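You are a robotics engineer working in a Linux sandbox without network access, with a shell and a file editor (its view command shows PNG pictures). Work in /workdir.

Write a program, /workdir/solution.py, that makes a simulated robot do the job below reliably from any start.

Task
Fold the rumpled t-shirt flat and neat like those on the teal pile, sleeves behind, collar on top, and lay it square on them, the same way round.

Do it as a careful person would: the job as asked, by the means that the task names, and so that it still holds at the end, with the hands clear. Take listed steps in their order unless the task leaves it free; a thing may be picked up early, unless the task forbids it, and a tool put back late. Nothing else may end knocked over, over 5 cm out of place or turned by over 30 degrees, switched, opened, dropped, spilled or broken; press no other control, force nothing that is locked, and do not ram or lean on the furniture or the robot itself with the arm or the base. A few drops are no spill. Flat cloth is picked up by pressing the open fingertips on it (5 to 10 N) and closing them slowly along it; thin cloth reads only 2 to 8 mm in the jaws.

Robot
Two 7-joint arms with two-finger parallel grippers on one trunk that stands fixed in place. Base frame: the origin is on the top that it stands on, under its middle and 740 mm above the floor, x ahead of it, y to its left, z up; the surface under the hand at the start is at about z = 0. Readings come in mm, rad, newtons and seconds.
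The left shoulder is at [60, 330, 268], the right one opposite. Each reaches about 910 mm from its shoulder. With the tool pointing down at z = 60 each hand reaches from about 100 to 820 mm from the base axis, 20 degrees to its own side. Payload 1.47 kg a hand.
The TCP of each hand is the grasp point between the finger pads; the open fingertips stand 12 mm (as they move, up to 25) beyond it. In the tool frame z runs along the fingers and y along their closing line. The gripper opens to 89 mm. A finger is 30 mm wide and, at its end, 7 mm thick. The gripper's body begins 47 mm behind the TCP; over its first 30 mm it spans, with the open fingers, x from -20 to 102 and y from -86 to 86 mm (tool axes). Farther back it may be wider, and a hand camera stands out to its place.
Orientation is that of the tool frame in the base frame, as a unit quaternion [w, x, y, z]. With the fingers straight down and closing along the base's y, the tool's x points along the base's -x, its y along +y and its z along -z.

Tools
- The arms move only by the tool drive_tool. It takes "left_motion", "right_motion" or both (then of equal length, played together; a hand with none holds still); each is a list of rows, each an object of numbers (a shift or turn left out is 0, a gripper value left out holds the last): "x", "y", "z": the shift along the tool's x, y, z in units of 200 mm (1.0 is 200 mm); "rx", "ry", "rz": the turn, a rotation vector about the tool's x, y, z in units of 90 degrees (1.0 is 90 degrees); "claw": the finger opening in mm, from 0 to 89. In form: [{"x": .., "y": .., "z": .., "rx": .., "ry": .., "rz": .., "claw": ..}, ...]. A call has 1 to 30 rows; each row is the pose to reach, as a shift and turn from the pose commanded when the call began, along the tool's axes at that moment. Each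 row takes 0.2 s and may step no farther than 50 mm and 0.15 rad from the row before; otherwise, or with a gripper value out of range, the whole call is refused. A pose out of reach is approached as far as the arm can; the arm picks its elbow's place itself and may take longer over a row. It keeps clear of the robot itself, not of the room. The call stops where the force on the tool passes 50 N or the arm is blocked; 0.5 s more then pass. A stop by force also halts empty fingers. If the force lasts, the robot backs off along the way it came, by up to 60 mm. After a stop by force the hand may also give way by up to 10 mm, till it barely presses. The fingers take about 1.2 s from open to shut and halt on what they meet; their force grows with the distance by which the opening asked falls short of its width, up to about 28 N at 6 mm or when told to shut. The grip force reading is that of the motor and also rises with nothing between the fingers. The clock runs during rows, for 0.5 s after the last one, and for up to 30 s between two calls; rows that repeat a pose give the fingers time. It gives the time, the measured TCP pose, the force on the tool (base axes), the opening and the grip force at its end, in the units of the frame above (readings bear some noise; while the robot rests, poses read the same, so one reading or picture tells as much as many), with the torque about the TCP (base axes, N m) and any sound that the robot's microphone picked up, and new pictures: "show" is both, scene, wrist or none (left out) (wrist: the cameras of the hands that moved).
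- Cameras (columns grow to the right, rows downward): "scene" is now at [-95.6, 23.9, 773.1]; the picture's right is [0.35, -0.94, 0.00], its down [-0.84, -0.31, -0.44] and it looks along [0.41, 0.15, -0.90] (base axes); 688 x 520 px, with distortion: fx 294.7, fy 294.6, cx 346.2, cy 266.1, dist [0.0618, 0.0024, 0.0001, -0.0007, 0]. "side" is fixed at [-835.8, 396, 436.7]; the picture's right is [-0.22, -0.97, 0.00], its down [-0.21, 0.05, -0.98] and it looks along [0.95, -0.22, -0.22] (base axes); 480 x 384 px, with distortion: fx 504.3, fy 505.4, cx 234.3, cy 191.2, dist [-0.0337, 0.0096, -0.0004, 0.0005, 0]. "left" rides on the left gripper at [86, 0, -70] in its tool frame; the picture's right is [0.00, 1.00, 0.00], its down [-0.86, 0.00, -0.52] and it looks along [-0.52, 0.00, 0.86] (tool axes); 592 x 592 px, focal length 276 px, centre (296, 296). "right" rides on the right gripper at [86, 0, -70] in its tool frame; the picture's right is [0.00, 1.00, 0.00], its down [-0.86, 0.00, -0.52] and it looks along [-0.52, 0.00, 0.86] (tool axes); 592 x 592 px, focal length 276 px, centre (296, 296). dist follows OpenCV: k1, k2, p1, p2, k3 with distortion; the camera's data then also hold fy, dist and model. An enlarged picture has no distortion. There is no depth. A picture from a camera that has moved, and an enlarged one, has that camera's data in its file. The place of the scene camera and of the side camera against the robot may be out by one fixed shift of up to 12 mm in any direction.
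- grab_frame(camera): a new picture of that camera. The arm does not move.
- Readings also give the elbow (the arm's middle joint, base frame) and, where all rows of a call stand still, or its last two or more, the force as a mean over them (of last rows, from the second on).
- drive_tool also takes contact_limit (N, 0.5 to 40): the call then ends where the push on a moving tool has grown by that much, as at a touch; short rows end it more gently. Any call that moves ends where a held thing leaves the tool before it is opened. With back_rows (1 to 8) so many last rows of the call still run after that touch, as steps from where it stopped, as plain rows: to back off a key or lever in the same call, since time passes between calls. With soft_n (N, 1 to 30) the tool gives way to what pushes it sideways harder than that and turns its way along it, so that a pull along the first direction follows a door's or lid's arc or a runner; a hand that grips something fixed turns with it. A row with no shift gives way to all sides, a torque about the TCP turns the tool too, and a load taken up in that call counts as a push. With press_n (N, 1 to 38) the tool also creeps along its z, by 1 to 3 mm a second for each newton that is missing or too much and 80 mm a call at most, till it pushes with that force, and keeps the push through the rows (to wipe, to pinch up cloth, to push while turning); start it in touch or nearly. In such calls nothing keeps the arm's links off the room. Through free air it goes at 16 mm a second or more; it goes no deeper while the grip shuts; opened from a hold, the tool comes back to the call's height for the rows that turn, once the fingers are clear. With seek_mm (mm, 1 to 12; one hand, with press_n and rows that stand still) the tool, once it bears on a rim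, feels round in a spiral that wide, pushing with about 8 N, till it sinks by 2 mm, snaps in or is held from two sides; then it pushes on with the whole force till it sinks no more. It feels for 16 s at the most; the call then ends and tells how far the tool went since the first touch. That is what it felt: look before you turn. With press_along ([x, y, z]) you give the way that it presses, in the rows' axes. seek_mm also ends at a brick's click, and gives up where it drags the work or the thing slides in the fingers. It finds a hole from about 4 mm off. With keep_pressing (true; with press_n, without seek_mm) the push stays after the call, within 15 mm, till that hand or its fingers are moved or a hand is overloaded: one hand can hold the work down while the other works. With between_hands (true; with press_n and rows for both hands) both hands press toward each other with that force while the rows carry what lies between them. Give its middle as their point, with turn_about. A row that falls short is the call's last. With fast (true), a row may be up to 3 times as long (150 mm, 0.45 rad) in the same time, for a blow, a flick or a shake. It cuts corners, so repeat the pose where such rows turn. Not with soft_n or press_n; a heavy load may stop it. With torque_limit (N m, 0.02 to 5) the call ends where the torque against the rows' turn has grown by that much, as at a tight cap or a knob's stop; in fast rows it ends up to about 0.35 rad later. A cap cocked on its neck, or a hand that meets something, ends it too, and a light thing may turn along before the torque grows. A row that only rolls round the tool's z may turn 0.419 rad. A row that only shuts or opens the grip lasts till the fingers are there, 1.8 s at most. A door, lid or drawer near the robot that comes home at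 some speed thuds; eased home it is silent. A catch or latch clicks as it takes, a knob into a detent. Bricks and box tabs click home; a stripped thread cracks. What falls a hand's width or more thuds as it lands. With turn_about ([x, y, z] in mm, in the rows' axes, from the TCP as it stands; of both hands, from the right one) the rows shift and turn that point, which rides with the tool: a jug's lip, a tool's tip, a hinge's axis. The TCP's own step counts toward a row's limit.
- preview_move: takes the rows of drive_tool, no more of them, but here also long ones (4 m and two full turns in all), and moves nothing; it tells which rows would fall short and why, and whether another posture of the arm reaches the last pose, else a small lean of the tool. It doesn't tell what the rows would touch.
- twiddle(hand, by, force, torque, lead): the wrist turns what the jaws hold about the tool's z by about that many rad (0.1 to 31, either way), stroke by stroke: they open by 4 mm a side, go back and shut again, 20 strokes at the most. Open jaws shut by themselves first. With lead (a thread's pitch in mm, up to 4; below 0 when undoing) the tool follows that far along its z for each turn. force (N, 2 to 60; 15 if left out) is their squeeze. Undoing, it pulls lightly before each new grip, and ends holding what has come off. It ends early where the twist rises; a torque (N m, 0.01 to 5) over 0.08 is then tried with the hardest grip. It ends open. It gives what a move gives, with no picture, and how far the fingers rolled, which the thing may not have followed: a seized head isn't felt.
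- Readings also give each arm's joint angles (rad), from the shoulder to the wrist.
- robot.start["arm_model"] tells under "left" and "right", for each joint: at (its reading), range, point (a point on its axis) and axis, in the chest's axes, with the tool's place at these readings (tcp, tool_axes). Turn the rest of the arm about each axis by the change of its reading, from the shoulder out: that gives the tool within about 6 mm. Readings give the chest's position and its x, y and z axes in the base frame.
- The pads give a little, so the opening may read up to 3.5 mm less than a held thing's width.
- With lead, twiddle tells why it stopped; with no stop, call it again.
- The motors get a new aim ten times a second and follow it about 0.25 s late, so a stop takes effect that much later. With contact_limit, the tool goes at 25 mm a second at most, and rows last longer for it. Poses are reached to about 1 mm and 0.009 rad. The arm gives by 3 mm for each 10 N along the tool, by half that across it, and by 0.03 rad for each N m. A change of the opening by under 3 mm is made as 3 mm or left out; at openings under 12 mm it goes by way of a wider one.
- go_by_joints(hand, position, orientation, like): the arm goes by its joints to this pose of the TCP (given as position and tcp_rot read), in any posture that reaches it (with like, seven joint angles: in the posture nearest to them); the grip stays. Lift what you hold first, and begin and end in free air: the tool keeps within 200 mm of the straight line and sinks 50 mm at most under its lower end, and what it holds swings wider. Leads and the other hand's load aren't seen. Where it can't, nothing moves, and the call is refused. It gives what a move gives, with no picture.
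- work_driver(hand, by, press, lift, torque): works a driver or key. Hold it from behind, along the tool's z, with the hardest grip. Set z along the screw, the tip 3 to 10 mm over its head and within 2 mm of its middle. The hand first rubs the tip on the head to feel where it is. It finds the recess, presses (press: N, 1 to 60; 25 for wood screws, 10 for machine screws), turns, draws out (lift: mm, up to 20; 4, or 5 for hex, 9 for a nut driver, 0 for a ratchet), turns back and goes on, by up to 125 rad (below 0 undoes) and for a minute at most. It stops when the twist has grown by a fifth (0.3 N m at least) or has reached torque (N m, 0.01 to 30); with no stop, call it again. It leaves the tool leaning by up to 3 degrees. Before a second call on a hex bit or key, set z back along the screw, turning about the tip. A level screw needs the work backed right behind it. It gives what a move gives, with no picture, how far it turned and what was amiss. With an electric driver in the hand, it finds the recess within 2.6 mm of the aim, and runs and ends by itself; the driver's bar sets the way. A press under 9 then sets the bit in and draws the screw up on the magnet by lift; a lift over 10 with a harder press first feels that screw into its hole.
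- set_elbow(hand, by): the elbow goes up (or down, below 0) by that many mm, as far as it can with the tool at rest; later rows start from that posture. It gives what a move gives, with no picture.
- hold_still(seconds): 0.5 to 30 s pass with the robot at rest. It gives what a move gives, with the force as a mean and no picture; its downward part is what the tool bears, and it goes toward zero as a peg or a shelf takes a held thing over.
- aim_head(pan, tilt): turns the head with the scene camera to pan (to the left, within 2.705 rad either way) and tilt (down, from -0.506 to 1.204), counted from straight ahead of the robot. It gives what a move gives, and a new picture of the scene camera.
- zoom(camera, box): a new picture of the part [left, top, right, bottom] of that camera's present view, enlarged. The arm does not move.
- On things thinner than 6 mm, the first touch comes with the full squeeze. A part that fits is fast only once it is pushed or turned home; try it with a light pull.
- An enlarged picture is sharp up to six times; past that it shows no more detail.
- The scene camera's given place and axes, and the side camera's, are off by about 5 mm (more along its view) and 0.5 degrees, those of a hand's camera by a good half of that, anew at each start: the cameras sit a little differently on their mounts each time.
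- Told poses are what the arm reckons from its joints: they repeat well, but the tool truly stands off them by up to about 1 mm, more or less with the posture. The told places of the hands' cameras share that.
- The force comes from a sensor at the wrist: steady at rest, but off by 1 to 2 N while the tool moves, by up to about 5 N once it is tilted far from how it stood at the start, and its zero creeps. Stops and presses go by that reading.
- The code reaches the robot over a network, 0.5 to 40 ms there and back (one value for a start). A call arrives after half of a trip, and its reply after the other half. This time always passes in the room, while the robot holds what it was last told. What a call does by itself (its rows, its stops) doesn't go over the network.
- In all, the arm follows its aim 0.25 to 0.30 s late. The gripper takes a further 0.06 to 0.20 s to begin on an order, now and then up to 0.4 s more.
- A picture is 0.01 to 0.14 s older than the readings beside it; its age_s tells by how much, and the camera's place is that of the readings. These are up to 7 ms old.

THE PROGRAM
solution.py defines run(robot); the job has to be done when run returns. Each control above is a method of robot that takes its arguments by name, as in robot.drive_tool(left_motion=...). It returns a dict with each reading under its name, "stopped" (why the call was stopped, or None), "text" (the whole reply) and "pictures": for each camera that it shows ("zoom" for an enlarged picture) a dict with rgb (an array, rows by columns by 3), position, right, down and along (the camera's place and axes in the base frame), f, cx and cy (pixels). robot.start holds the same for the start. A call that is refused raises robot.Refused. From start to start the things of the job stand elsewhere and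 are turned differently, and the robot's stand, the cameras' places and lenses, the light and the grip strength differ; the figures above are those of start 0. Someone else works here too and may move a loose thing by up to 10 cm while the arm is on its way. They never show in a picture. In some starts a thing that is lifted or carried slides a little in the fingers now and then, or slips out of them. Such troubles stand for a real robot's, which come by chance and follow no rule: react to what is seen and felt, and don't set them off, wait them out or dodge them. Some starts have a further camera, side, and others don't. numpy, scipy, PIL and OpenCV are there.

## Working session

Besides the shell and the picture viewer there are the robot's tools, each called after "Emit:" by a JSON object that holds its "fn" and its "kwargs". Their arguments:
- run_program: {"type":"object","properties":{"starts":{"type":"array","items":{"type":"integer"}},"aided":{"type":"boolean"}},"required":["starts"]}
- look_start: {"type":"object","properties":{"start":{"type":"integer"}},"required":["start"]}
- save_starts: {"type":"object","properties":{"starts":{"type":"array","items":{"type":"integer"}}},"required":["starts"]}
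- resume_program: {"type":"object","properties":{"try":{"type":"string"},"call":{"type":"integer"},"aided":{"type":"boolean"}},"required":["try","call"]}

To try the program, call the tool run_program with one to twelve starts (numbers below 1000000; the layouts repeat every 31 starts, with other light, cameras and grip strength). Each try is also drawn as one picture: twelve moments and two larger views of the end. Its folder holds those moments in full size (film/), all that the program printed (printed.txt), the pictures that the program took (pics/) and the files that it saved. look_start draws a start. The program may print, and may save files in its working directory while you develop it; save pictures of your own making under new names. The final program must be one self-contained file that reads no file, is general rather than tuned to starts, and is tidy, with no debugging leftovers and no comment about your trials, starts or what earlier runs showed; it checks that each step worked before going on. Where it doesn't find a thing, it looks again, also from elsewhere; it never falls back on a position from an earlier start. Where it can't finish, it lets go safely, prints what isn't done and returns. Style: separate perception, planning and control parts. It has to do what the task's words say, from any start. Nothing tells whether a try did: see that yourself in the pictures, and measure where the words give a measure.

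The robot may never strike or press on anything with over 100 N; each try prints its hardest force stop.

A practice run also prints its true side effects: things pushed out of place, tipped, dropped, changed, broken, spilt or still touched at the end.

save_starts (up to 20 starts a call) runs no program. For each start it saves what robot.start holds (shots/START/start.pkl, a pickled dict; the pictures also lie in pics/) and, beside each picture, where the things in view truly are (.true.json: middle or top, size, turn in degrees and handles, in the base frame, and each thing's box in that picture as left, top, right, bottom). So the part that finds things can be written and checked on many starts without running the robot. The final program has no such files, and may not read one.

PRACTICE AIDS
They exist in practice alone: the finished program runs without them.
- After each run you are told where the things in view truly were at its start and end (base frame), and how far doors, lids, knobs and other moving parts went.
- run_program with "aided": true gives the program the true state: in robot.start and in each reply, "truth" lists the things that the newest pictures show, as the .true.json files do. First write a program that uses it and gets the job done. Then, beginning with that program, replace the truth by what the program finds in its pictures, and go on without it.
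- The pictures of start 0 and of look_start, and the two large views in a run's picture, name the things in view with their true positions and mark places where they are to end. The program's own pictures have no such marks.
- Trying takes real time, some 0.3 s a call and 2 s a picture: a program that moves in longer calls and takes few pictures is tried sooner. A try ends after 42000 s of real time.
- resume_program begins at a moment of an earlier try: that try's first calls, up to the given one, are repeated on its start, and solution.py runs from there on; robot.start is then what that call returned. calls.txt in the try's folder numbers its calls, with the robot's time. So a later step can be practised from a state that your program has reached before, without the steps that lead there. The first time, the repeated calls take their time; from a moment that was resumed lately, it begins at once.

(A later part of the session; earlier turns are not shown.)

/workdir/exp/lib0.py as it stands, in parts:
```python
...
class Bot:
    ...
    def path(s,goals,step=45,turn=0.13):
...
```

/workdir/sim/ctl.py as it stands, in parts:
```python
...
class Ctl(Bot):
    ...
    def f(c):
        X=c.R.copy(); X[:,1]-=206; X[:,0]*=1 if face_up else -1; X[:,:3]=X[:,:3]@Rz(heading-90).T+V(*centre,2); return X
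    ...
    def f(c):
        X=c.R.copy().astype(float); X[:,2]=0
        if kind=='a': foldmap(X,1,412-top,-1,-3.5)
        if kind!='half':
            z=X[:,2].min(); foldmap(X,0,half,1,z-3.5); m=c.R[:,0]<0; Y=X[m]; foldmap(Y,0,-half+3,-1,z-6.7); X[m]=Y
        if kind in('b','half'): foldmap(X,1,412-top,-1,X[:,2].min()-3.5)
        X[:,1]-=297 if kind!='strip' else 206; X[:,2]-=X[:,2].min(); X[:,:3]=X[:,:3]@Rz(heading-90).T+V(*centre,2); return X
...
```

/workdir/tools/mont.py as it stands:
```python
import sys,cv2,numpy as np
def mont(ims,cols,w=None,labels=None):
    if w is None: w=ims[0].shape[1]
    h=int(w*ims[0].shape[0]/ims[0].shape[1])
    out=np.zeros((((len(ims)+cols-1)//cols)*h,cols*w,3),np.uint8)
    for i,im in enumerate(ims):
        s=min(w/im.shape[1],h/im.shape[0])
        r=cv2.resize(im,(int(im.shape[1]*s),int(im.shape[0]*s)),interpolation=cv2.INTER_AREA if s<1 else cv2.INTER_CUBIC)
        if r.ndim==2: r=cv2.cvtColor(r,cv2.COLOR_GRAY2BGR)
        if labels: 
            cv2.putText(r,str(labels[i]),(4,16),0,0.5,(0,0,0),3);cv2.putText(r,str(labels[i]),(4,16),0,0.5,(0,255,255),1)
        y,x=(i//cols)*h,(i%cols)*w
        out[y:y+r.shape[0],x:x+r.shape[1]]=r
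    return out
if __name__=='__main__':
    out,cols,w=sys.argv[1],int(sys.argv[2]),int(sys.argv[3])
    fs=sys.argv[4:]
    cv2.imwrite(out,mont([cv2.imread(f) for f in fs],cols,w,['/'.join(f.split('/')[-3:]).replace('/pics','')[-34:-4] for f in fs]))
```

```bash
cd /workdir; cat solution.py; echo ------; cat exp/lib0.py; echo ------; cat exp/prim2.py; echo -----; cat dev/feas2.py; echo ----; cat sim/s3.py; cat tools/geo.py
```

```text
# development harness: executes numbered step files as they appear
def run(robot):
    import os, select, traceback, glob, sys, time
    name=os.path.basename(os.getcwd()); start=int(name.split('start')[1].split('_')[0])
    G={'robot':robot,'START':start,'__name__':'dev'}
    done=set(); idle=0
    log=open('log.txt','a',buffering=1)
    def pr(*a,**k): print(*a,**k,file=log)
    G['print']=pr
    while True:
        fs=[f for f in sorted(glob.glob('/workdir/cmd/*.py')) if f not in done]
        if not fs:
            open('state','w').write('idle')
            lim=float(open('/workdir/cmd/IDLE').read())
            if idle>lim: break
            select.select([],[],[],3.0); idle+=3; continue
        f=fs[0]; done.add(f); idle=0
        open('state','w').write('busy '+f)
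        try: exec(compile(open(f).read(),f,'exec'),G)
        except SystemExit: break
        except BaseException: pr(traceback.format_exc())
    open('state','w').write('ended')
------
import time
import numpy as np, cv2
from scipy.spatial.transform import Rotation as Rot
HANDS=('left','right')
DOWN=np.diag([-1.,1.,-1.])
def rot(axis,deg): 
    a=np.asarray(axis,float); return Rot.from_rotvec(a/np.linalg.norm(a)*np.radians(deg)).as_matrix()
def Rz(d): return rot([0,0,1],d)
def Rx(d): return rot([1,0,0],d)
def Ry(d): return rot([0,1,0],d)
def down(yaw=0): return Rz(yaw)@DOWN
def q2R(q): return Rot.from_quat([q[1],q[2],q[3],q[0]]).as_matrix()
def R2q(R):
    q=Rot.from_matrix(R).as_quat(); return [float(q[3]),float(q[0]),float(q[1]),float(q[2])]
def V(*a): return np.array(a,float)
class Bot:
    def __init__(s,robot):
        s.r=robot; s.last=dict(robot.start); s.t0=time.time()
    def upd(s,rep):
        s.last.update(rep)
        if rep.get('stopped'): print('  stopped:',rep['stopped'])
        return rep
    def pos(s,h): return np.array(s.last[h+'_position'],float)
    def R(s,h): return q2R(s.last[h+'_tcp_rot'])
    def row(s,h,p,R,claw=None):
        R0=s.R(h); d=R0.T@(p-s.pos(h))/200; w=Rot.from_matrix(R0.T@R).as_rotvec()/(np.pi/2)
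        r=dict(zip(('x','y','z','rx','ry','rz'),map(float,[*d,*w])))
        if claw is not None: r['claw']=float(claw)
        return r
    def play(s,paths,**kw):
        n=max(len(p) for p in paths.values())
        for i in range(0,n,30):
            m={h+'_motion':[s.row(h,*p[min(j,len(p)-1)]) for j in range(i,min(n,i+30))] for h,p in paths.items()}
            rep=s.upd(s.r.drive_tool(**m,**kw))
            if rep['stopped']: break
        return rep
    def path(s,goals,step=45,turn=0.13):
        # goals: hand -> list of (p,R[,claw]) waypoints, equal counts
        cur={h:(s.pos(h),s.R(h)) for h in goals}; out={h:[] for h in goals}
        for k in range(len(next(iter(goals.values())))):
            n=1; seg={}
            for h,g in goals.items():
                p,R=g[k][0],g[k][1]; c=g[k][2] if len(g[k])>2 else None
                p=cur[h][0] if p is None else np.array(p,float); R=cur[h][1] if R is None else R
                w=Rot.from_matrix(cur[h][1].T@R).as_rotvec()
                n=max(n,int(np.ceil(np.linalg.norm(p-cur[h][0])/step)),int(np.ceil(np.linalg.norm(w)/turn))); seg[h]=(p,R,w,c)
            for h,(p,R,w,c) in seg.items():
                for i in range(1,n+1):
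                    out[h].append((cur[h][0]+(p-cur[h][0])*i/n,cur[h][1]@Rot.from_rotvec(w*i/n).as_matrix(),c))
                cur[h]=(p,R)
        return out
    def go(s,left=None,right=None,step=45,turn=0.13,**kw):
        g={h:(v if isinstance(v,list) else [v]) for h,v in (('left',left),('right',right)) if v is not None}
        return s.play(s.path(g,step,turn),**kw)
    def claw(s,hs,c,n=1,**kw):
        if isinstance(hs,str): hs=[hs]
        return s.upd(s.r.drive_tool(**{h+'_motion':[{'claw':float(c)}]*n for h in hs},**kw))
    def pic(s,cam):
        rep=s.r.grab_frame(camera=cam); s.tr(rep); return rep['pictures'][cam]
    def zoom(s,cam,box):
        rep=s.r.zoom(camera=cam,box=box); return rep['pictures']['zoom']
    def head(s,pan,tilt):
        rep=s.upd(s.r.aim_head(pan=pan,tilt=tilt)); s.tr(rep); return rep['pictures']['scene']
    def tr(s,rep):
        t=rep.get('truth')
        if t:
            if isinstance(t,dict): t=t.get('things',t)
            for x in t:
                if x['name']=='teal t-shirt': print('   truth',{k:v for k,v in x.items() if k not in('name','box')})
    def st(s,tag=''):
        l=s.last
        print(f"[{tag}] t={l['t']} real={time.time()-s.t0:.0f}")
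        for h in HANDS: print('  ',h,l[h+'_position'],'F',l[h+'_contact_force'],'open',l[h+'_opening'],'ff',l[h+'_finger_force'],'q',l[h+'_joint angles'],'elb',l[h+'_elbow'])
------
def ori(yaw,lean=(0,0)):
    l=np.array(lean,float); n=np.linalg.norm(l)
    return (rot([l[1],-l[0],0],n) if n>1e-6 else np.eye(3))@down(yaw)
YAW0={'left':270.,'right':90.}
def IN(h,pitch): return dict(yaw=YAW0[h],lean=(0,-SG[h]*(90-pitch)))
class B2(Bot):
    def __init__(s,robot):
        super().__init__(robot); s.par={}; s.kin={k:Kin(robot.start,k) for k in HANDS}
    def jgo(s,h,p,yaw,lean=(0,0)):
        goj(s,h,p,ori(yaw,lean)); s.par[h]=np.array([yaw,*lean],float)
    def mv(s,step=48,turn=8.0,**kw):
        goals={h:(kw.pop(h) if isinstance(kw[h],list) else [kw.pop(h)]) for h in HANDS if kw.get(h) is not None}
        for h in HANDS: kw.pop(h,None)
        cur={h:(s.pos(h),s.par[h]) for h in goals}; out={h:[] for h in goals}
        for k in range(max(len(g) for g in goals.values())):
            n=1; seg={}
            for h,g in goals.items():
                w=g[k] if k<len(g) else {}
                p=np.array(w.get('p',cur[h][0]),float); a=np.array([w.get('yaw',cur[h][1][0]),*w.get('lean',cur[h][1][1:])],float)
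                n=max(n,w.get('n',1),int(np.ceil(np.linalg.norm(p-cur[h][0])/w.get('step',step))),int(np.ceil(np.linalg.norm(a-cur[h][1])/turn))); seg[h]=(p,a,w.get('claw'))
            for h,(p,a,c) in seg.items():
                for i in range(1,n+1):
                    ai=cur[h][1]+(a-cur[h][1])*i/n
                    out[h].append((cur[h][0]+(p-cur[h][0])*i/n,ori(ai[0],ai[1:]),c))
                cur[h]=(p,a)
        for h in goals: s.par[h]=cur[h][1]
        r=s.play(out,**kw)
        for h in goals:
            e=np.linalg.norm(s.pos(h)-cur[h][0])
            if e>4: print('   short',h,round(e,1),cur[h][0].round(),s.last[h+'_joint angles'])
            if s.last[h+'_elbow'][0]<-70: print('   elbow',h,s.last[h+'_elbow'])
        return r
def pick_yaw(h,p,c,other=None):
    az=np.degrees(np.arctan2(p[1]-330*SG[h],p[0]-60)); a=np.degrees(np.arctan2(c[1],c[0]))-90
    best=None
    for k in range(-2,5):
        y=a+180*k
        if not az+18<y<az+342: continue
        cost=abs(y-az-180)/180
        if other is not None:
            d=np.array(other[:2])-p[:2]; cost+=2*(down(y)[:2,0]@d)/np.linalg.norm(d)
        if best is None or cost<best[0]: best=(cost,y)
    return best[1]
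def near_lean(h,p,lim=243):
    d=np.array(p[:2])-V(60,330*SG[h]); r=np.linalg.norm(d)
    return (0,0) if r>lim else tuple(-d/r*min(30,np.degrees((lim-r)/230)))
def pinch(b,pts,cs,w=40,mode='press',z0=0,above=90):
    hs=list(pts); g={}
    for h in hs:
        p=V(*pts[h][:2],0); o=pts[OTHER[h]] if len(hs)==2 else None
        y=pick_yaw(h,p,cs[h],o); cur=b.pos(h)
        g[h]=[dict(p=V(cur[0],cur[1],max(cur[2],above))),dict(p=p+V(0,0,z0+above),yaw=y,lean=near_lean(h,p),claw=w),dict(p=p+V(0,0,z0+(31 if mode=='press' else 23.5)),step=35)]
    b.mv(**g); note(b,'atpinch')
    if mode=='press':
        rows=[{'claw':float(w)}]*3+[{'claw':float(c)} for c in (w*.75,w*.5,w*.25,0)]
        b.upd(b.r.drive_tool(**{h+'_motion':rows for h in hs},press_n=7))
    else: b.claw(hs,0)
    note(b,'pinched'); snap(b,'pinched',hs)
def release(b,hs,w=45,up=90):
    b.claw(hs,w); b.mv(**{h:dict(p=b.pos(h)+V(0,0,up)) for h in hs})
def clear(b,yc=0):
    b.mv(**{h:dict(p=V(400,SG[h]*300+yc*0.5,260),yaw=YAW0[h],lean=(0,0)) for h in HANDS}); note(b,'clear')
    t=T(b); snap(b,'look',('scene','zoom','left','right')); return t
def frame(t):
    C=np.array(t['own_corners']); N=np.array(t['neck']); m=(C[0]+C[1])/2
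    u=(N-m)[:2]; L=np.linalg.norm(u); u/=L; v=V(u[1],-u[0])
    if v[0]<0: v=-v
    print('   frame L',round(L),'hem',np.linalg.norm(C[0]-C[1]).round(),'span',np.linalg.norm(C[2]-C[3]).round(),[((c-m)[:2]@np.array([v,u]).T).round().tolist() for c in C])
    return m[:2],u,v,L,C
def two(pa,pb):
    return ('left','right') if pa[1]>pb[1] else ('right','left')
def P3(p,z): return V(p[0],p[1],z)
def arc(p0,p1,hgt,z1,n=6):
    out=[]
    for k in range(1,n+1):
        a=np.pi*k/n; f=(1-np.cos(a))/2
        out.append(dict(p=P3(p0[:2]+(p1[:2]-p0[:2])*f,25+(z1-25)*f+hgt*np.sin(a))))
    return out
-----
import sys,pickle,time; sys.path[:0]=['/workdir/dev','/workdir/sim']
exec(open('/workdir/src/a_head.py').read()+open('/workdir/src/c_arms.py').read())
from feas import pile
from mock import EDGE
st=pickle.load(open('/workdir/shots/0/start.pkl','rb')); PS=Postures(st); J={h:np.array(st[h+'_joint angles']) for h in HANDS}
def wroute(F,ch,side,us=(60,-78),lo=-15):
    # side: +1 = left of the collar direction
    R=[]
    for a,z,roll in((90,375,(-60,0,60)),(-108,185,(-60,0,60)),(0,105,(-60,0,60)),(100,8,(-60,-30,-lo) if side>0 else (lo,30,60))):
        R.append({h:Way(raised(F.world((us[h!=ch],a*side)),42+z),F.heading,roll,(-15,0,15)) for h in HANDS})
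    return R
if __name__=='__main__':
  for L in range(31):
    c,yaw=pile(L); F=Frame(c[:2],yaw+90); t=time.time(); out={}
    for ch in HANDS:
        for side in(1,-1):
            p=PS.plan(wroute(F,ch,side),J); out[ch[0]+'LR'[int(F.axes()[1][1]*side<0)]]=p and (round(PS.clearance(sum(p.poses,[]),p.joints)),''.join(map(str,p.flips.values())))
    print(L,c[:2],round(yaw),{k:v for k,v in sorted(out.items()) if v},round(time.time()-t,1))
----
import sys,time; from mock import *; from ctl import *
film=[]
for lg,a,sp in((10,95,0),(13,95,0),(16,95,0),(13,95,25)):
    m=Mock(25,state=pack((310,-200),180,'half',top=222),lg=lg); m.pile=V(320,130,0); m.pileR=Rz(90); b=Ctl(m); m.still=0; m.hold_still(1)
    b.jgo('left',V(420,0,300),180); b.jgo('right',V(250,-300,200),180); m.shot(f'{lg}',True)
    P={'left':m.pt(-a,212+sp),'right':m.pt(-a,358-sp*.4)}
    if P['left'][1]>-200: P={'left':m.pt(a,212+sp),'right':m.pt(a,358-sp*.4)}
    print(P); m.warn=lambda *a:None
    b.pinch(P,{h:V(0,1) for h in HANDS},w=45,yaws={'left':180,'right':180},leans={'left':V(-8,-15),'right':V(-25,0)}); print(b.last['left_opening'],b.last['right_opening'])
    X={h:b.pos(h)[0]+10 for h in HANDS}; yc=130; z0=42+24
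    def W(v,z,**k): b.mv(**{h:dict(p=V(X[h],yc-v,z0+z),**k) for h in HANDS})
    b.mv(**{h:dict(p=V(X[h],-150,250)) for h in HANDS}); W(100,385,lean=(0,0)); m.hold_still(1); m.eye=(900,-800,400); m.shot()
    W(75,360); W(-108,185); m.eye=(-900,-200,300); m.shot(); W(0,105,lean=(0,15)); m.shot(); W(100,8,lean=(0,35)); 
    b.claw(HANDS,25); b.mv(**{h:dict(p=b.pos(h)-b.R(h)[:,2]*70) for h in HANDS}); b.mv(**{h:dict(p=b.pos(h)+V(0,-150,100)) for h in HANDS})
    m.eye=(900,-600,600); m.shot(); m.shot('',True); print(m.score()); film+=m.film
m.film=film; m.save('/workdir/view/a.png',6,330)
import numpy as np,cv2,pickle,json
def project(cam,P):
    P=np.asarray(P,float)-np.asarray(cam['position'])
    x=P@np.asarray(cam['right']);y=P@np.asarray(cam['down']);z=P@np.asarray(cam['along'])
    zz=np.maximum(z,1e-3)
    x=x/zz;y=y/zz
    d=cam.get('dist')
    if d is not None:
        r2=np.minimum(x*x+y*y,50);k=1+d[0]*r2+d[1]*r2*r2+d[4]*r2**3
        x,y=x*k+2*d[2]*x*y+d[3]*(r2+2*x*x),y*k+d[2]*(r2+2*y*y)+2*d[3]*x*y
    u=cam['f']*x+cam['cx'];v=cam.get('fy',cam['f'])*y+cam['cy']
    u=np.where(z>1,u,-1e4);v=np.where(z>1,v,-1e4)
    return np.stack([u,v],-1)
def topdown(cam,z=0,x0=-400,x1=800,y0=-900,y1=900,res=2.0):
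    xs=x1-(np.arange(int((x1-x0)/res))+.5)*res; ys=y1-(np.arange(int((y1-y0)/res))+.5)*res
    X,Y=np.meshgrid(xs,ys,indexing='ij')
    uv=project(cam,np.stack([X,Y,np.full_like(X,z)],-1)).astype(np.float32)-0.5
    return cv2.remap(np.ascontiguousarray(cam['rgb']),uv[...,0],uv[...,1],cv2.INTER_LINEAR)
def grid(im,x0=-400,x1=800,y0=-900,y1=900,res=2.0,step=100):
    im=im.copy()
    for x in range(int(np.ceil(x0/step))*step,x1+1,step):
        r=int((x1-x)/res); im[max(r,0):r+1]=im[max(r,0):r+1]//2+(127 if x%500==0 else 60)
        cv2.putText(im,str(x),(2,r-2),0,0.35,(255,255,0),1)
    for y in range(int(np.ceil(y0/step))*step,y1+1,step):
        c=int((y1-y)/res); im[:,max(c,0):c+1]=im[:,max(c,0):c+1]//2+(127 if y%500==0 else 60)
        cv2.putText(im,str(y),(c+2,im.shape[0]-4),0,0.35,(255,255,0),1)
    return im
def loadpic(png):
    c=json.load(open(png[:-4]+'.json')); c['rgb']=cv2.imread(png)[...,::-1].copy(); return c
```

```bash
cd /workdir; cat exp/e3.py; echo ----; cat exp/prim.py; echo ---; cat sim/s4.py; ls view | tail -50; ls runs/008_start11
```

```text
def run(robot):
    import os
    print(os.getcwd(), os.cpu_count(), list(robot.start.keys()))
    b=Bot(robot); b.st('start')
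    b.go(right=(V(330,-260,330),rot([1,0,0],90)@down(90)),turn=0.14); b.st('r')
    b.pic('right'); b.pic('scene')
----
SG={'left':1,'right':-1}; OTHER={'left':'right','right':'left'}
def inward(h,pitch,az=0):
    s=SG[h]; return Rz(az)@rot([1,0,0],-s*(90-pitch))@down(-90*s)
def T(b,cam='scene'):
    rep=b.r.grab_frame(camera=cam); b.last.update({k:v for k,v in rep.items() if k!='stopped'}); t=shirt(rep)
    if t is None: print('no truth'); return b.T
    print('   T',t['own_corners'],'neck',t['neck'],'open',t['lies_open'],'top',t['top_z'])
    b.T=t; return t
def snap(b,tag,cams=('scene',)):
    for c in cams:
        if c=='zoom': p=b.zoom('scene',[150,110,540,400])
        else: p=b.r.grab_frame(camera=c)['pictures'][c]
        b.n=getattr(b,'n',0)+1
        import pickle; pickle.dump((p,{k:v for k,v in b.last.items() if k not in('pictures','text')}),open(f'{b.n:03d}_{tag}_{c}.pkl','wb'))
        cv2.imwrite(f'{b.n:03d}_{tag}_{c}.png',p['rgb'][...,::-1])
def note(b,tag):
    l=b.last
    print(f"[{tag}] t={l['t']} real={time.time()-b.t0:.0f} L{l['left_position']} o{l['left_opening']} F{l['left_contact_force']} R{l['right_position']} o{l['right_opening']} F{l['right_contact_force']}")
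_upd=Bot.upd
def upd2(s,rep):
    for line in rep.get('text','').split('\n'):
        if 'reach' in line or 'sound' in line or 'slid' in line or 'left the' in line: print('   !',line)
    return _upd(s,rep)
Bot.upd=upd2
def catch(b,h,p,pitch=25):
    R=inward(h,pitch); z=R[:,2]
    b.go(**{h:(p-z*70,R,80)}); snap(b,'precatch',(h,))
    b.go(**{h:[(p+z*5,R,80)]})
    b.claw(h,0); note(b,'caught'); snap(b,'caught',(h,))
def swap(b,new,X=330,Z=700):
    old=OTHER[new]; s=SG[new]; pn,po=b.pos(new),b.pos(old)
    d=np.linalg.norm(pn-po); mid=(pn[2]+po[2])/2+40; w=min(0.4*d,200)
    b.go(**{new:(V(X,s*w,mid),inward(new,45)),old:(V(X,-s*w,mid),inward(old,45))},step=50)
    note(b,'level'); 
---
import sys,time; from mock import *; from ctl import *
film=[]
for lg,w,l in((10,45,294),(13,45,294),(16,45,294),(13,80,294)):
    a=95
    m=Mock(25,state=pack((310,-200),180,'half',top=222),lg=lg); m.pile=V(320,130,0); m.pileR=Rz(90); b=Ctl(m); m.still=0; m.hold_still(1); m.warn=lambda *a:None
    b.jgo('left',V(420,400,300),180); b.jgo('right',V(300,-300,200),180); h='right'
    P={h:min(m.pt(-a,l),m.pt(a,l),key=lambda p:p[1])}
    b.pinch(P,{h:V(0,1)},w=w,yaws={h:180}); print(b.last['right_opening'])
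    X=b.pos(h)[0]+10; yc=130; z0=42+24
    def W(v,z,**k): b.mv(**{h:dict(p=V(X,yc-v,z0+z),**k)})
    b.mv(**{h:dict(p=V(X,-150,250))}); W(100,385,lean=(0,0)); m.hold_still(1); m.eye=(900,-800,400); m.shot(f'{lg} {w}')
    W(75,360); W(-108,185); m.eye=(-900,-200,300); m.shot(); W(0,105,lean=(0,15)); m.shot(); W(100,8,lean=(0,35)); m.shot()
    b.claw([h],25); b.mv(**{h:dict(p=b.pos(h)-b.R(h)[:,2]*70)}); b.mv(**{h:dict(p=b.pos(h)+V(0,-150,100))})
    m.eye=(900,-600,600); m.shot(); m.shot('',True); print(m.score()); film+=m.film
m.film=film; m.save('/workdir/view/a.png',6,330)
a.png
b.png
001_crumple_left.pkl
001_crumple_left.png
002_pinched_left.pkl
002_pinched_left.png
003_hang_scene.pkl
003_hang_scene.png
004_hang_left.pkl
004_hang_left.png
005_hang_right.pkl
005_hang_right.png
006_diag_scene.pkl
006_diag_scene.png
007_diaglaid_scene.pkl
007_diaglaid_scene.png
008_diaglaid_zoom.pkl
008_diaglaid_zoom.png
009_released_zoom.pkl
009_released_zoom.png
010_pinched_left.pkl
010_pinched_left.png
calls.txt
film
film.png
log.txt
pics
printed.txt
solution.py
state
```

```bash
cd /workdir; ls runs/008_start*/*.png | wc -l; for s in 1 7 11 13 19 30 38 42 44 61 73 75; do echo $s $(ls runs/008_start$s/*.png | tail -3 | xargs -n1 basename | tr '\n' ' '); done; ls runs/006_start7 runs/004_start7 | head -100; cat runs/008_start7/log.txt | head -80
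```

```text
146
1 013_second_right.png 014_second_side.png film.png
7 029_look_left.png 030_look_right.png film.png
11 009_released_zoom.png 010_pinched_left.png film.png
13 009_released_zoom.png 010_pinched_left.png film.png
19 013_second_right.png 014_second_side.png film.png
30 001_crumple_left.png film.png
38 013_second_right.png 014_second_side.png film.png
42 009_released_zoom.png 010_pinched_left.png film.png
44 009_released_zoom.png 010_pinched_left.png film.png
61 001_crumple_left.png film.png
73 009_released_zoom.png 010_pinched_left.png film.png
75 009_released_zoom.png 010_pinched_left.png film.png
runs/004_start7:
calls.txt
film
film.png
pics
printed.txt
solution.py

runs/006_start7:
calls.txt
film
film.png
pics
printed.txt
solution.py
SSa press
   truth {'centre': [213.0, 123.0, 26.0], 'corners': [[301.0, 21.0, 7.0], [260.0, 228.0, 8.0], [107.0, 171.0, 5.0], [142.0, 52.0, 31.0]], 'top_z': 73.0, 'own_corners': [[230.0, 115.0, 1.0], [203.0, 176.0, 1.0], [185.0, 214.0, 5.0], [271.0, 43.0, 1.0]], 'lies_open': 0.24, 'neck': [226.0, 237.0, 1.0]}
[ready] t=9.4 real=38 L[275.2, 45.7, 150.0] o88.8 F[0.2, 0.0, 0.2] R[399.9, -200.2, 240.3] o88.8 F[-0.7, -0.1, 0.4]
[atpinch] t=11.0 real=66 L[274.4, 46.4, 33.9] o49.9 F[0.0, 0.4, -0.2] R[399.9, -200.2, 240.4] o88.8 F[-0.6, -0.2, 0.5]
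[pinched] t=14.7 real=258 L[275.6, 44.7, 27.3] o7.2 F[1.2, 0.3, 6.5] R[399.9, -200.2, 240.4] o88.8 F[-0.7, -0.2, 0.6]
   short left 4.1 [370. 110. 690.] [0.361, -0.112, -0.225, 1.025, 0.819, 1.951, 2.126]
[hung] t=21.5 real=536 L[367.5, 108.2, 686.6] o7.2 F[0.0, 0.0, -0.7] R[399.9, -200.0, 240.2] o88.8 F[-0.4, -0.1, 0.4]
   T [[366.0, 144.0, 441.0], [402.0, 20.0, 290.0], [348.0, 14.0, 288.0], [367.0, 90.0, 671.0]] neck [328.0, 87.0, 491.0] open 0.12 top 697.0
lowest 2 [348.  14. 288.]
[caught] t=30.5 real=822 L[367.5, 108.2, 686.6] o7.2 F[0.0, 0.1, -0.5] R[347.6, 18.6, 297.0] o4.3 F[-0.3, 0.1, 0.5]
D 400.26532450363476
[diag] t=33.3 real=912 L[450.2, 317.1, 330.5] o7.2 F[-0.2, -0.3, -0.2] R[450.8, -97.9, 330.1] o4.0 F[-0.7, 0.4, -0.4]
   T [[474.0, 304.0, 56.0], [457.0, 11.0, 15.0], [449.0, -104.0, 325.0], [450.0, 311.0, 307.0]] neck [446.0, 113.0, 217.0] open 0.17 top 346.0
[laid] t=36.3 real=1018 L[290.7, 318.4, 69.7] o7.2 F[0.0, 0.0, 0.2] R[290.4, -96.9, 69.9] o4.0 F[-0.3, 0.2, 0.1]
   T [[469.0, 311.0, 2.0], [464.0, 21.0, 1.0], [288.0, -103.0, 66.0], [286.0, 317.0, 45.0]] neck [324.0, 121.0, 2.0] open 0.54 top 83.0
   T [[469.0, 311.0, 2.0], [464.0, 21.0, 1.0], [259.0, -98.0, 1.0], [285.0, 317.0, 45.0]] neck [325.0, 124.0, 2.0] open 0.58 top 75.0
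[atpinch] t=45.2 real=1311 L[290.6, 318.4, 69.7] o7.2 F[0.0, -0.1, 0.1] R[264.9, -83.2, 31.5] o39.6 F[-0.3, 0.0, 0.2]
[pinched] t=52.4 real=1499 L[290.7, 318.4, 69.7] o7.2 F[0.1, -0.1, 0.2] R[266.5, -82.1, 27.0] o4.3 F[1.1, -0.3, 6.4]
   short left 6.8 [450. 330. 460.] [0.166, -0.197, -0.225, 1.583, 0.141, 1.766, 1.534]
   short right 8.7 [ 450. -110.  460.] [-0.18, -0.108, 0.56, 1.504, 0.234, 1.658, 1.962]
[second] t=59.9 real=1684 L[450.6, 323.0, 459.7] o7.2 F[0.6, -12.5, -0.5] R[446.9, -103.1, 457.6] o4.3 F[-0.8, 12.6, 0.0]
   T [[469.0, 276.0, 193.0], [463.0, -14.0, 164.0], [447.0, -90.0, 436.0], [450.0, 317.0, 436.0]] neck [448.0, 93.0, 370.0] open 0.12 top 461.0
   short left 5.9 [255. 330.  32.] [0.147, -0.309, -0.202, 2.985, -0.098, 0.705, 1.628]
   short right 7.6 [ 255. -110.   32.] [-0.045, -0.052, 0.799, 2.712, 0.346, 0.656, 2.032]
[flat] t=63.6 real=1795 L[258.3, 334.8, 33.0] o6.8 F[1.3, -23.4, 1.3] R[261.5, -110.5, 36.0] o4.8 F[-1.2, 23.0, 2.8]
   ! right hand out of reach, approached as far as the arm can: row 1 (row 1: the arm can't take that pose from this posture; short by 0.0 mm and 0.052 rad)
   short left 8.4 [259. 332. 124.] [0.113, -0.644, -0.157, 2.889, -0.108, 1.143, 1.62]
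   elbow left [-73.0, 353.0, 533.2]
   short right 22.1 [ 264. -103.  129.] [0.01, -0.407, 0.693, 2.653, 0.461, 1.065, 1.929]
   truth {'centre': [314.0, 22.0, 12.0], 'corners': [[483.0, -31.0, 8.0], [382.0, 260.0, 3.0], [152.0, 140.0, 16.0], [243.0, -139.0, 6.0]], 'top_z': 56.0, 'own_corners': [[382.0, 260.0, 3.0], [475.0, -30.0, 2.0], [245.0, -117.0, 13.0], [189.0, 129.0, 1.0]], 'lies_open': 0.52, 'neck': [327.0, -10.0, 2.0]}
[clear] t=71.3 real=1884 L[399.8, 356.1, 260.0] o44.9 F[0.2, -0.1, -0.1] R[399.0, -244.5, 259.9] o44.9 F[-0.1, 0.4, 0.1]
   T [[382.0, 260.0, 3.0], [475.0, -30.0, 2.0], [245.0, -117.0, 13.0], [189.0, 129.0, 1.0]] neck [327.0, -10.0, 2.0] open 0.52 top 56.0
   frame L 161 hem 305.0 span 253.0 [[-128.0, -83.0], [128.0, 83.0], [4.0, 296.0], [-195.0, 140.0]]
[atpinch] t=78.8 real=1909 L[217.1, 138.9, 31.4] o40.0 F[0.1, -0.1, 0.2] R[399.1, -244.4, 260.0] o44.9 F[-0.3, 0.0, 0.0]
[pinched] t=81.9 real=1960 L[217.3, 138.1, 28.6] o3.1 F[-1.3, 1.0, 7.1] R[399.0, -244.6, 260.0] o44.9 F[-0.4, 0.0, 0.0]
[atpinch] t=93.9 real=2078 L[400.8, 354.5, 218.8] o44.4 F[0.1, -0.2, 0.0] R[250.9, -88.8, 30.5] o39.6 F[-0.6, 0.7, 0.1]
[pinched] t=97.0 real=2140 L[400.8, 354.5, 218.8] o44.4 F[0.0, -0.2, 0.1] R[252.3, -88.6, 26.7] o0.0 F[-0.7, -1.3, 9.5]
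   T [[406.0, 250.0, 14.0], [475.0, -30.0, 2.0], [229.0, -107.0, 11.0], [312.0, 26.0, 13.0]] neck [314.0, 2.0, 2.0] open 0.41 top 61.0
[atpinch] t=110.3 real=2201 L[375.6, 239.6, 31.0] o39.6 F[0.3, -0.1, 0.2] R[455.4, -40.0, 30.0] o40.0 F[-0.4, 0.3, 0.8]
[pinched] t=114.0 real=2280 L[379.0, 238.3, 28.4] o1.9 F[1.7, -0.5, 7.6] R[456.1, -38.6, 29.4] o4.0 F[-1.0, 0.7, 7.0]
[hemin] t=115.8 real=2323 L[395.7, 222.8, 29.4] o1.9 F[-0.4, 0.0, 5.1] R[434.9, -24.0, 29.9] o4.0 F[-0.2, -0.2, 5.7]
[clear] t=123.5 real=2405 L[399.8, 355.0, 260.0] o44.9 F[0.0, 0.0, 0.0] R[400.4, -244.9, 260.6] o44.9 F[-0.3, 0.2, 0.1]
   T [[429.0, 241.0, 13.0], [463.0, -19.0, 1.0], [229.0, -107.0, 11.0], [313.0, 29.0, 13.0]] neck [314.0, 1.0, 2.0] open 0.4 top 61.0
```

```bash
cd /workdir; ls runs/008_start7/*.png runs/008_start1/*.png| xargs -n1 basename | tr '\n' ' '; python tools/mont.py view/a.png 4 480 runs/008_start7/0{01,08,09,14,15,16,17,18}*.png runs/008_start7/0{27,28,29,30}*.png
```

```text
001_crumple_right.png 002_pinched_right.png 003_hang_scene.png 004_hang_right.png 005_hang_left.png 006_diag_scene.png 007_diaglaid_scene.png 008_diaglaid_zoom.png 009_released_zoom.png 010_pinched_left.png 011_second_scene.png 012_second_left.png 013_second_right.png 014_second_side.png film.png 001_crumple_left.png 002_pinched_left.png 003_hang_scene.png 004_hang_left.png 005_hang_right.png 006_diag_scene.png 007_diaglaid_scene.png 008_diaglaid_zoom.png 009_released_zoom.png 010_pinched_right.png 011_second_scene.png 012_second_left.png 013_second_right.png 014_second_side.png 015_look_scene.png 016_look_zoom.png 017_look_left.png 018_look_right.png 019_pinched_left.png 020_pinched_right.png 021_sleeves_zoom.png 022_pinched_left.png 023_pinched_right.png 024_hemin_zoom.png 025_hemin_left.png 026_hemin_right.png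 027_look_scene.png 028_look_zoom.png 029_look_left.png 030_look_right.png film.png 
```

View /workdir/view/a.png

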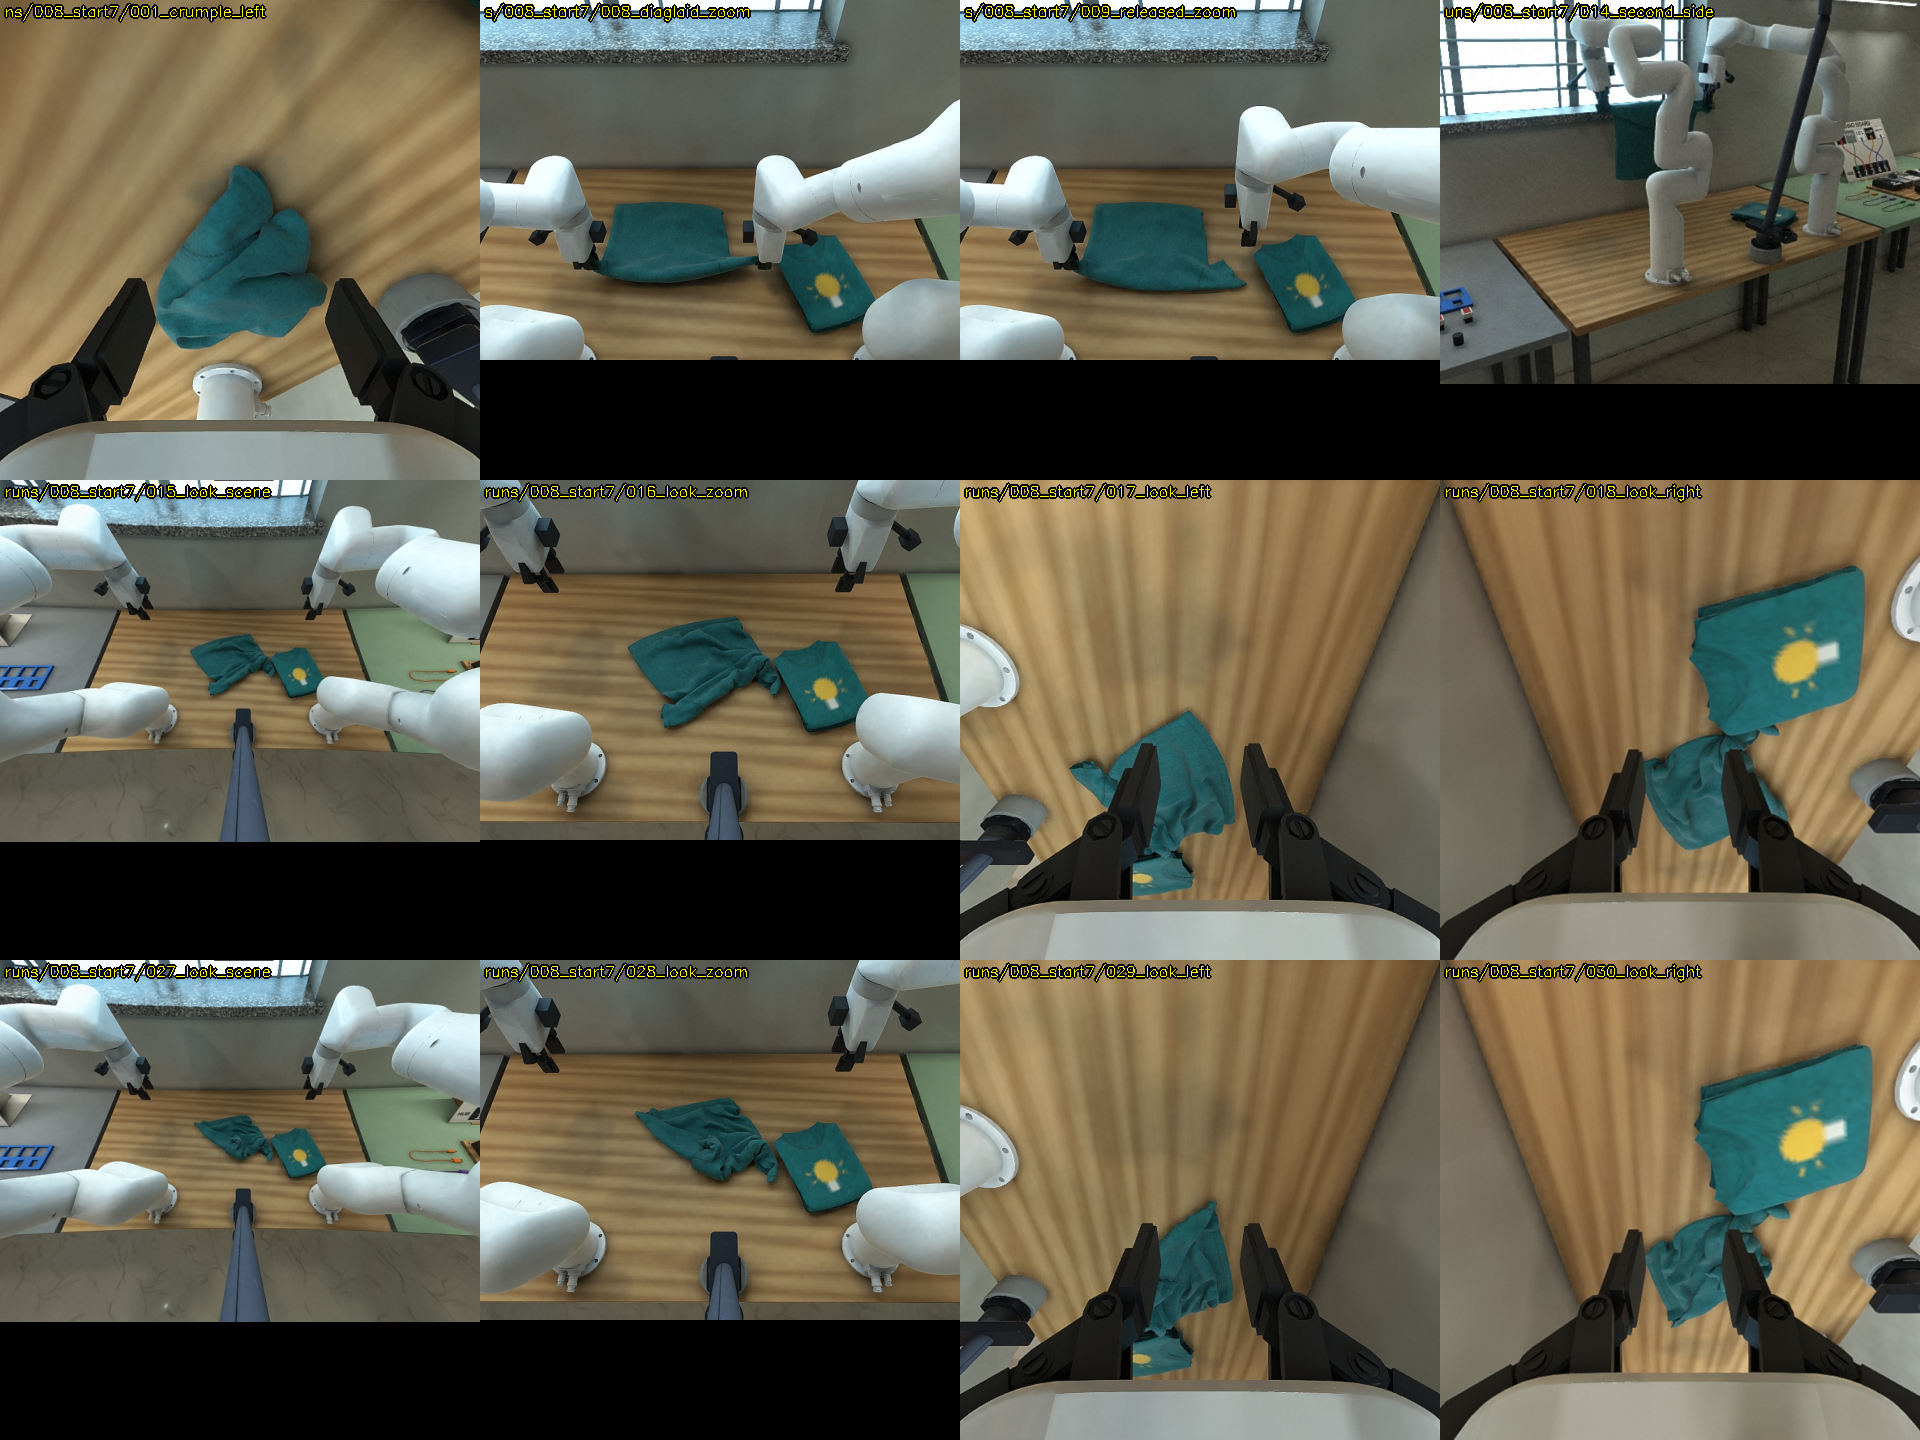

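```bash
cd /workdir; cat cmd/001.py | head -80; cat dev/feas.py | head -30; python - <<'E'
import pickle,cv2,numpy as np,sys
sys.path.insert(0,'tools')
from mont import mont
ims=[]
for s in range(0,40,2):
    st=pickle.load(open(f'shots/{s}/start.pkl','rb'))
    for c in ('scene',) if s%4 else ('left' if s%8 else 'right',):
        rgb=st['pictures'][c]['rgb']; f=cv2.GaussianBlur(rgb,(0,0),0.8).astype(np.float32); r,g,b=f[...,0],f[...,1],f[...,2]; S=r+g+b+12
        teal=(np.minimum(g,b*1.15)-r)/S>0.11
        wood=((r-b)/S>0.10)&((r-g)/S>0.03)
        o=rgb.copy(); o[teal]=(0,255,255); o[wood]=o[wood]//2+np.array([120,0,0],np.uint8)
        ims.append(o[...,::-1].copy())
cv2.imwrite('view/a.png',mont(ims,5,390,[str(i) for i in range(0,40,2)]))
E
```

```text
import sys,pickle; sys.path[:0]=['/workdir/sim','/workdir/dev']
exec(open('/workdir/sim/ctl.py').read(),globals())
import arm as A
b=Ctl(robot); rng=np.random.default_rng(START); REC=[]; ARM={h:A.Arm(robot.start,h) for h in HANDS}
def gaps():
    B={h:ARM[h].balls(np.array([b.last[h+'_joint angles']]),b.last[h+'_opening']) for h in HANDS}
    return [round(float(x)) for x in(A.pair_gap(B['left'],B['right'])[0,0],A.own_gap(ARM['left'],B['left'])[0],A.own_gap(ARM['right'],B['right'])[0])]
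def rec(tag,goal=None):
    l={k:v for k,v in b.last.items() if k not in('pictures','truth','arm_model')}; REC.append((tag,goal,l)); pickle.dump(REC,open('rec.pkl','wb'))
    print(tag,'t',l['t'],round(time.time()-b.t0),'gaps',gaps(),'q3',[l[h+'_joint angles'][2] for h in HANDS],'short',goal and {h:round(np.linalg.norm(b.pos(h)-goal[h][0])) for h in goal},[x[:260] for x in l['text'].split('\n') if ':' not in x[:22] or 'stop' in x or 'reach' in x])
def home():
    for h in HANDS:
        try: b.jgo(h,V(400,SG[h]*330,330),180)
        except robot.Refused as e: print('refused',h,e)
def piles(tag):
    t=robot.grab_frame(camera='left').get('truth') or []
    print(tag,[(x['centre'],x.get('yaw')) for x in t if x['name'].startswith('folded')],'F',b.last['left_contact_force'],'t',b.last['t'],round(time.time()-b.t0))
home(); b.claw(HANDS,10)
if START in(11,20,30):
    c={11:V(195,499,0),20:V(130,500,0),30:V(265,497,0)}[START]; yaw={11:84,20:90,30:121}[START]
    b.jgo('left',V(c[0]+130,c[1],330),180)
    t=[x for x in robot.grab_frame(camera='left')['truth'] if x['name'].startswith('folded')]; print(t)
    if t: c=V(*t[0]['centre'][:2],0); yaw=t[0]['yaw']
    u=Rz(yaw)[:,1]; v=V(u[1],-u[0],0)
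    def push(d,half,dist):
        global c
        h='left'; p0=c-d*(half+30); p1=c-d*(half+15-dist); y=pick_yaw(h,p0,V(-d[1],d[0])); l0,l1=reach_lean(h,p0),reach_lean(h,p1)
        def at(p,l): return p+V(0,0,8+.8*np.linalg.norm(l))-ori(y,l)[:,2]*12
        b.mv(left=[dict(p=at(p0,l0)+V(0,0,110),yaw=y,lean=l0,claw=89),dict(p=at(p0,l0),step=30)]); rec('down')
        b.mv(left=dict(p=at(p1,l1),lean=l1,step=15)); rec('pushed'); print('F',b.last['left_contact_force'])
        b.mv(left=[dict(p=at(p1,l1)-d*15),dict(p=at(p1,l1)+V(0,0,150))]); c=c+d*dist; print('expect',c); b.mv(left=dict(p=c+V(60,0,300),yaw=180,lean=(0,0))); piles('after')
    push(-u,114.5,130); push(-v,94.5,150); push(v,94.5,150); push(u,114.5,130)
elif START in(5,7,13,1):
    import feas
    c,yaw=feas.pile(START); u=A.turn([0,0,1],yaw)[:,1]
    for ch,side in(('left',1),('left',-1),('right',1),('right',-1)):
        sc,fl,fr,out=feas.plan(c,yaw,ch,side); print('PLAN',ch,side,sc,fl,fr,out)
        if sc<-50: continue
        v=V(-u[1],u[0],0); v*=np.sign(v[1])*side; y=np.degrees(np.arctan2(u[1],u[0]))+180*(u[0]>0); G=[]
        for (a,z),o in zip(feas.KEYS,out):
            g={}
            for h,f,k in(('left',fl,o[1]),('right',fr,o[2])):
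                R=A.tool(y+f,*k); g[h]=(c+u*(60,-78)[h!=ch]+v*a+V(0,0,42+max(z,25))-R[:,2]*22,R)
            G.append(g)
        try:
            home()
            for h in HANDS: goj(b,h,*G[0][h])
            rec('k0',G[0])
            r=robot.preview_move(**{h+'_motion':[b.row(h,*g[h]) for g in G[1:]] for h in HANDS}); print('PREVIEW',list(r),r['text'][:900])
            for g in G[1:]: b.go(**g); rec('k',g)
            b.go(**G[2]); b.go(**G[1]); b.go(**G[0])
        except robot.Refused as e: print('refused',e)
else:
    for k in range(14):
        try:
            home(); h=HANDS[k%2]; o=OTHER[h]; kind=('arm','arm','arm','base','pole')[(k+START)%5]; w=float(rng.choice([5,45])); b.claw(HANDS,w)
            R=A.tool(180+rng.choice([0,0,90,-90]),rng.uniform(-40,40),rng.uniform(-10,10))
            if kind=='arm':
                p=V(rng.uniform(250,400),rng.uniform(-120,120),rng.uniform(130,350)); goj(b,o,p,A.tool(180+rng.choice([0,0,90,-90]),rng.uniform(-30,30),0))
                p=p+V(rng.uniform(-130,130),-SG[h]*30,rng.uniform(-10,10)); p0=p+V(0,SG[h]*300,0); p0[0]=max(p0[0],320)
            elif kind=='base':
                a=np.radians(rng.uniform(-75,0))*SG[h]; d=V(np.cos(a),np.sin(a),0); p0=V(60,330*SG[h],rng.uniform(120,400))+d*330; p=p0-d*240
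            else: p0=V(300,rng.uniform(-60,60),rng.uniform(110,300)); p=p0-V(260,0,0)
            goj(b,h,p0,R); g={h:(p,R)}
            r=robot.preview_move(**{h+'_motion':[b.row(h,p0+(p-p0)*f,R) for f in np.linspace(.1,1,10)]}); print('PREVIEW',r['text'][:500])
            b.go(step=25,**g); rec(kind+' '+h,g); b.go(**{h:(p0,R)})
        except robot.Refused as e: print('refused',e)
import sys,pickle,json,os,time; from arm import *
sys.path.append('/workdir/sim'); from mock import EDGE
st=pickle.load(open('/workdir/shots/0/start.pkl','rb')); ARM={h:Arm(st,h) for h in HANDS}
def pile(L):
    tr=[]
    for c in ('scene','left','right','side'):
        f=f'/workdir/shots/{L}/pics/000_{c}.true.json'
        if os.path.exists(f): tr+=json.load(open(f))['things']
    pl=[t for t in tr if t['name'].startswith('folded')]
    p=max(pl,key=lambda t:t['centre'][2]) if pl else dict(centre=[130,500,31],yaw=90)
    return vec(*p['centre'][:2],0),p['yaw']
KEYS=[(90,375),(-108,185),(0,105),(100,8)]
def plan(c,yaw,collar_hand,side,rolls=range(-60,61,15),pitches=(-15,0,15),us=(60,-78)):
    u=turn([0,0,1],yaw)[:,1]; v=vec(-u[1],u[0],0); v*=np.sign(v[1])*side
    C=[(r,p) for r in rolls for p in pitches]; D={}
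    for h in HANDS:
        for flip in(0,180):
            y=np.degrees(np.arctan2(u[1],u[0])); y+=180*(u[0]>0)+flip
            R=np.array([tool(y,*k) for k in C]*len(KEYS)); P=np.repeat([c+u*us[h!=collar_hand]+v*a+vec(0,0,42+z) for a,z in KEYS],len(C),0)-R[:,:,2]*22
            q,e=ARM[h].ik(P,R); B=ARM[h].balls(q); g=np.where(e<1,own_gap(ARM[h],B),-200); g=np.where(B[:,6:17,0].min(1)<-95,np.minimum(g,-50),g)
            D[h,flip]=(B.reshape(len(KEYS),len(C),-1,3),g.reshape(len(KEYS),-1))
    best=None
    for fl in(0,180):
        for fr in(0,180):
            out=[]
            for k in range(len(KEYS)):
                (B1,g1),(B2,g2)=D['left',fl],D['right',fr]; G=np.minimum(pair_gap(B1[k],B2[k]),np.minimum(g1[k][:,None],g2[k]))
                pen=np.array([abs(r)*.1+abs(p)*.4 for r,p in C]); i,j=np.unravel_index(np.argmax(np.minimum(G,45)-pen[:,None]-pen),G.shape); out.append((round(G[i,j]),C[i],C[j]))
            sc=min(o[0] for o in out)
            if best is None or sc>best[0]: best=(sc,fl,fr,out)
```

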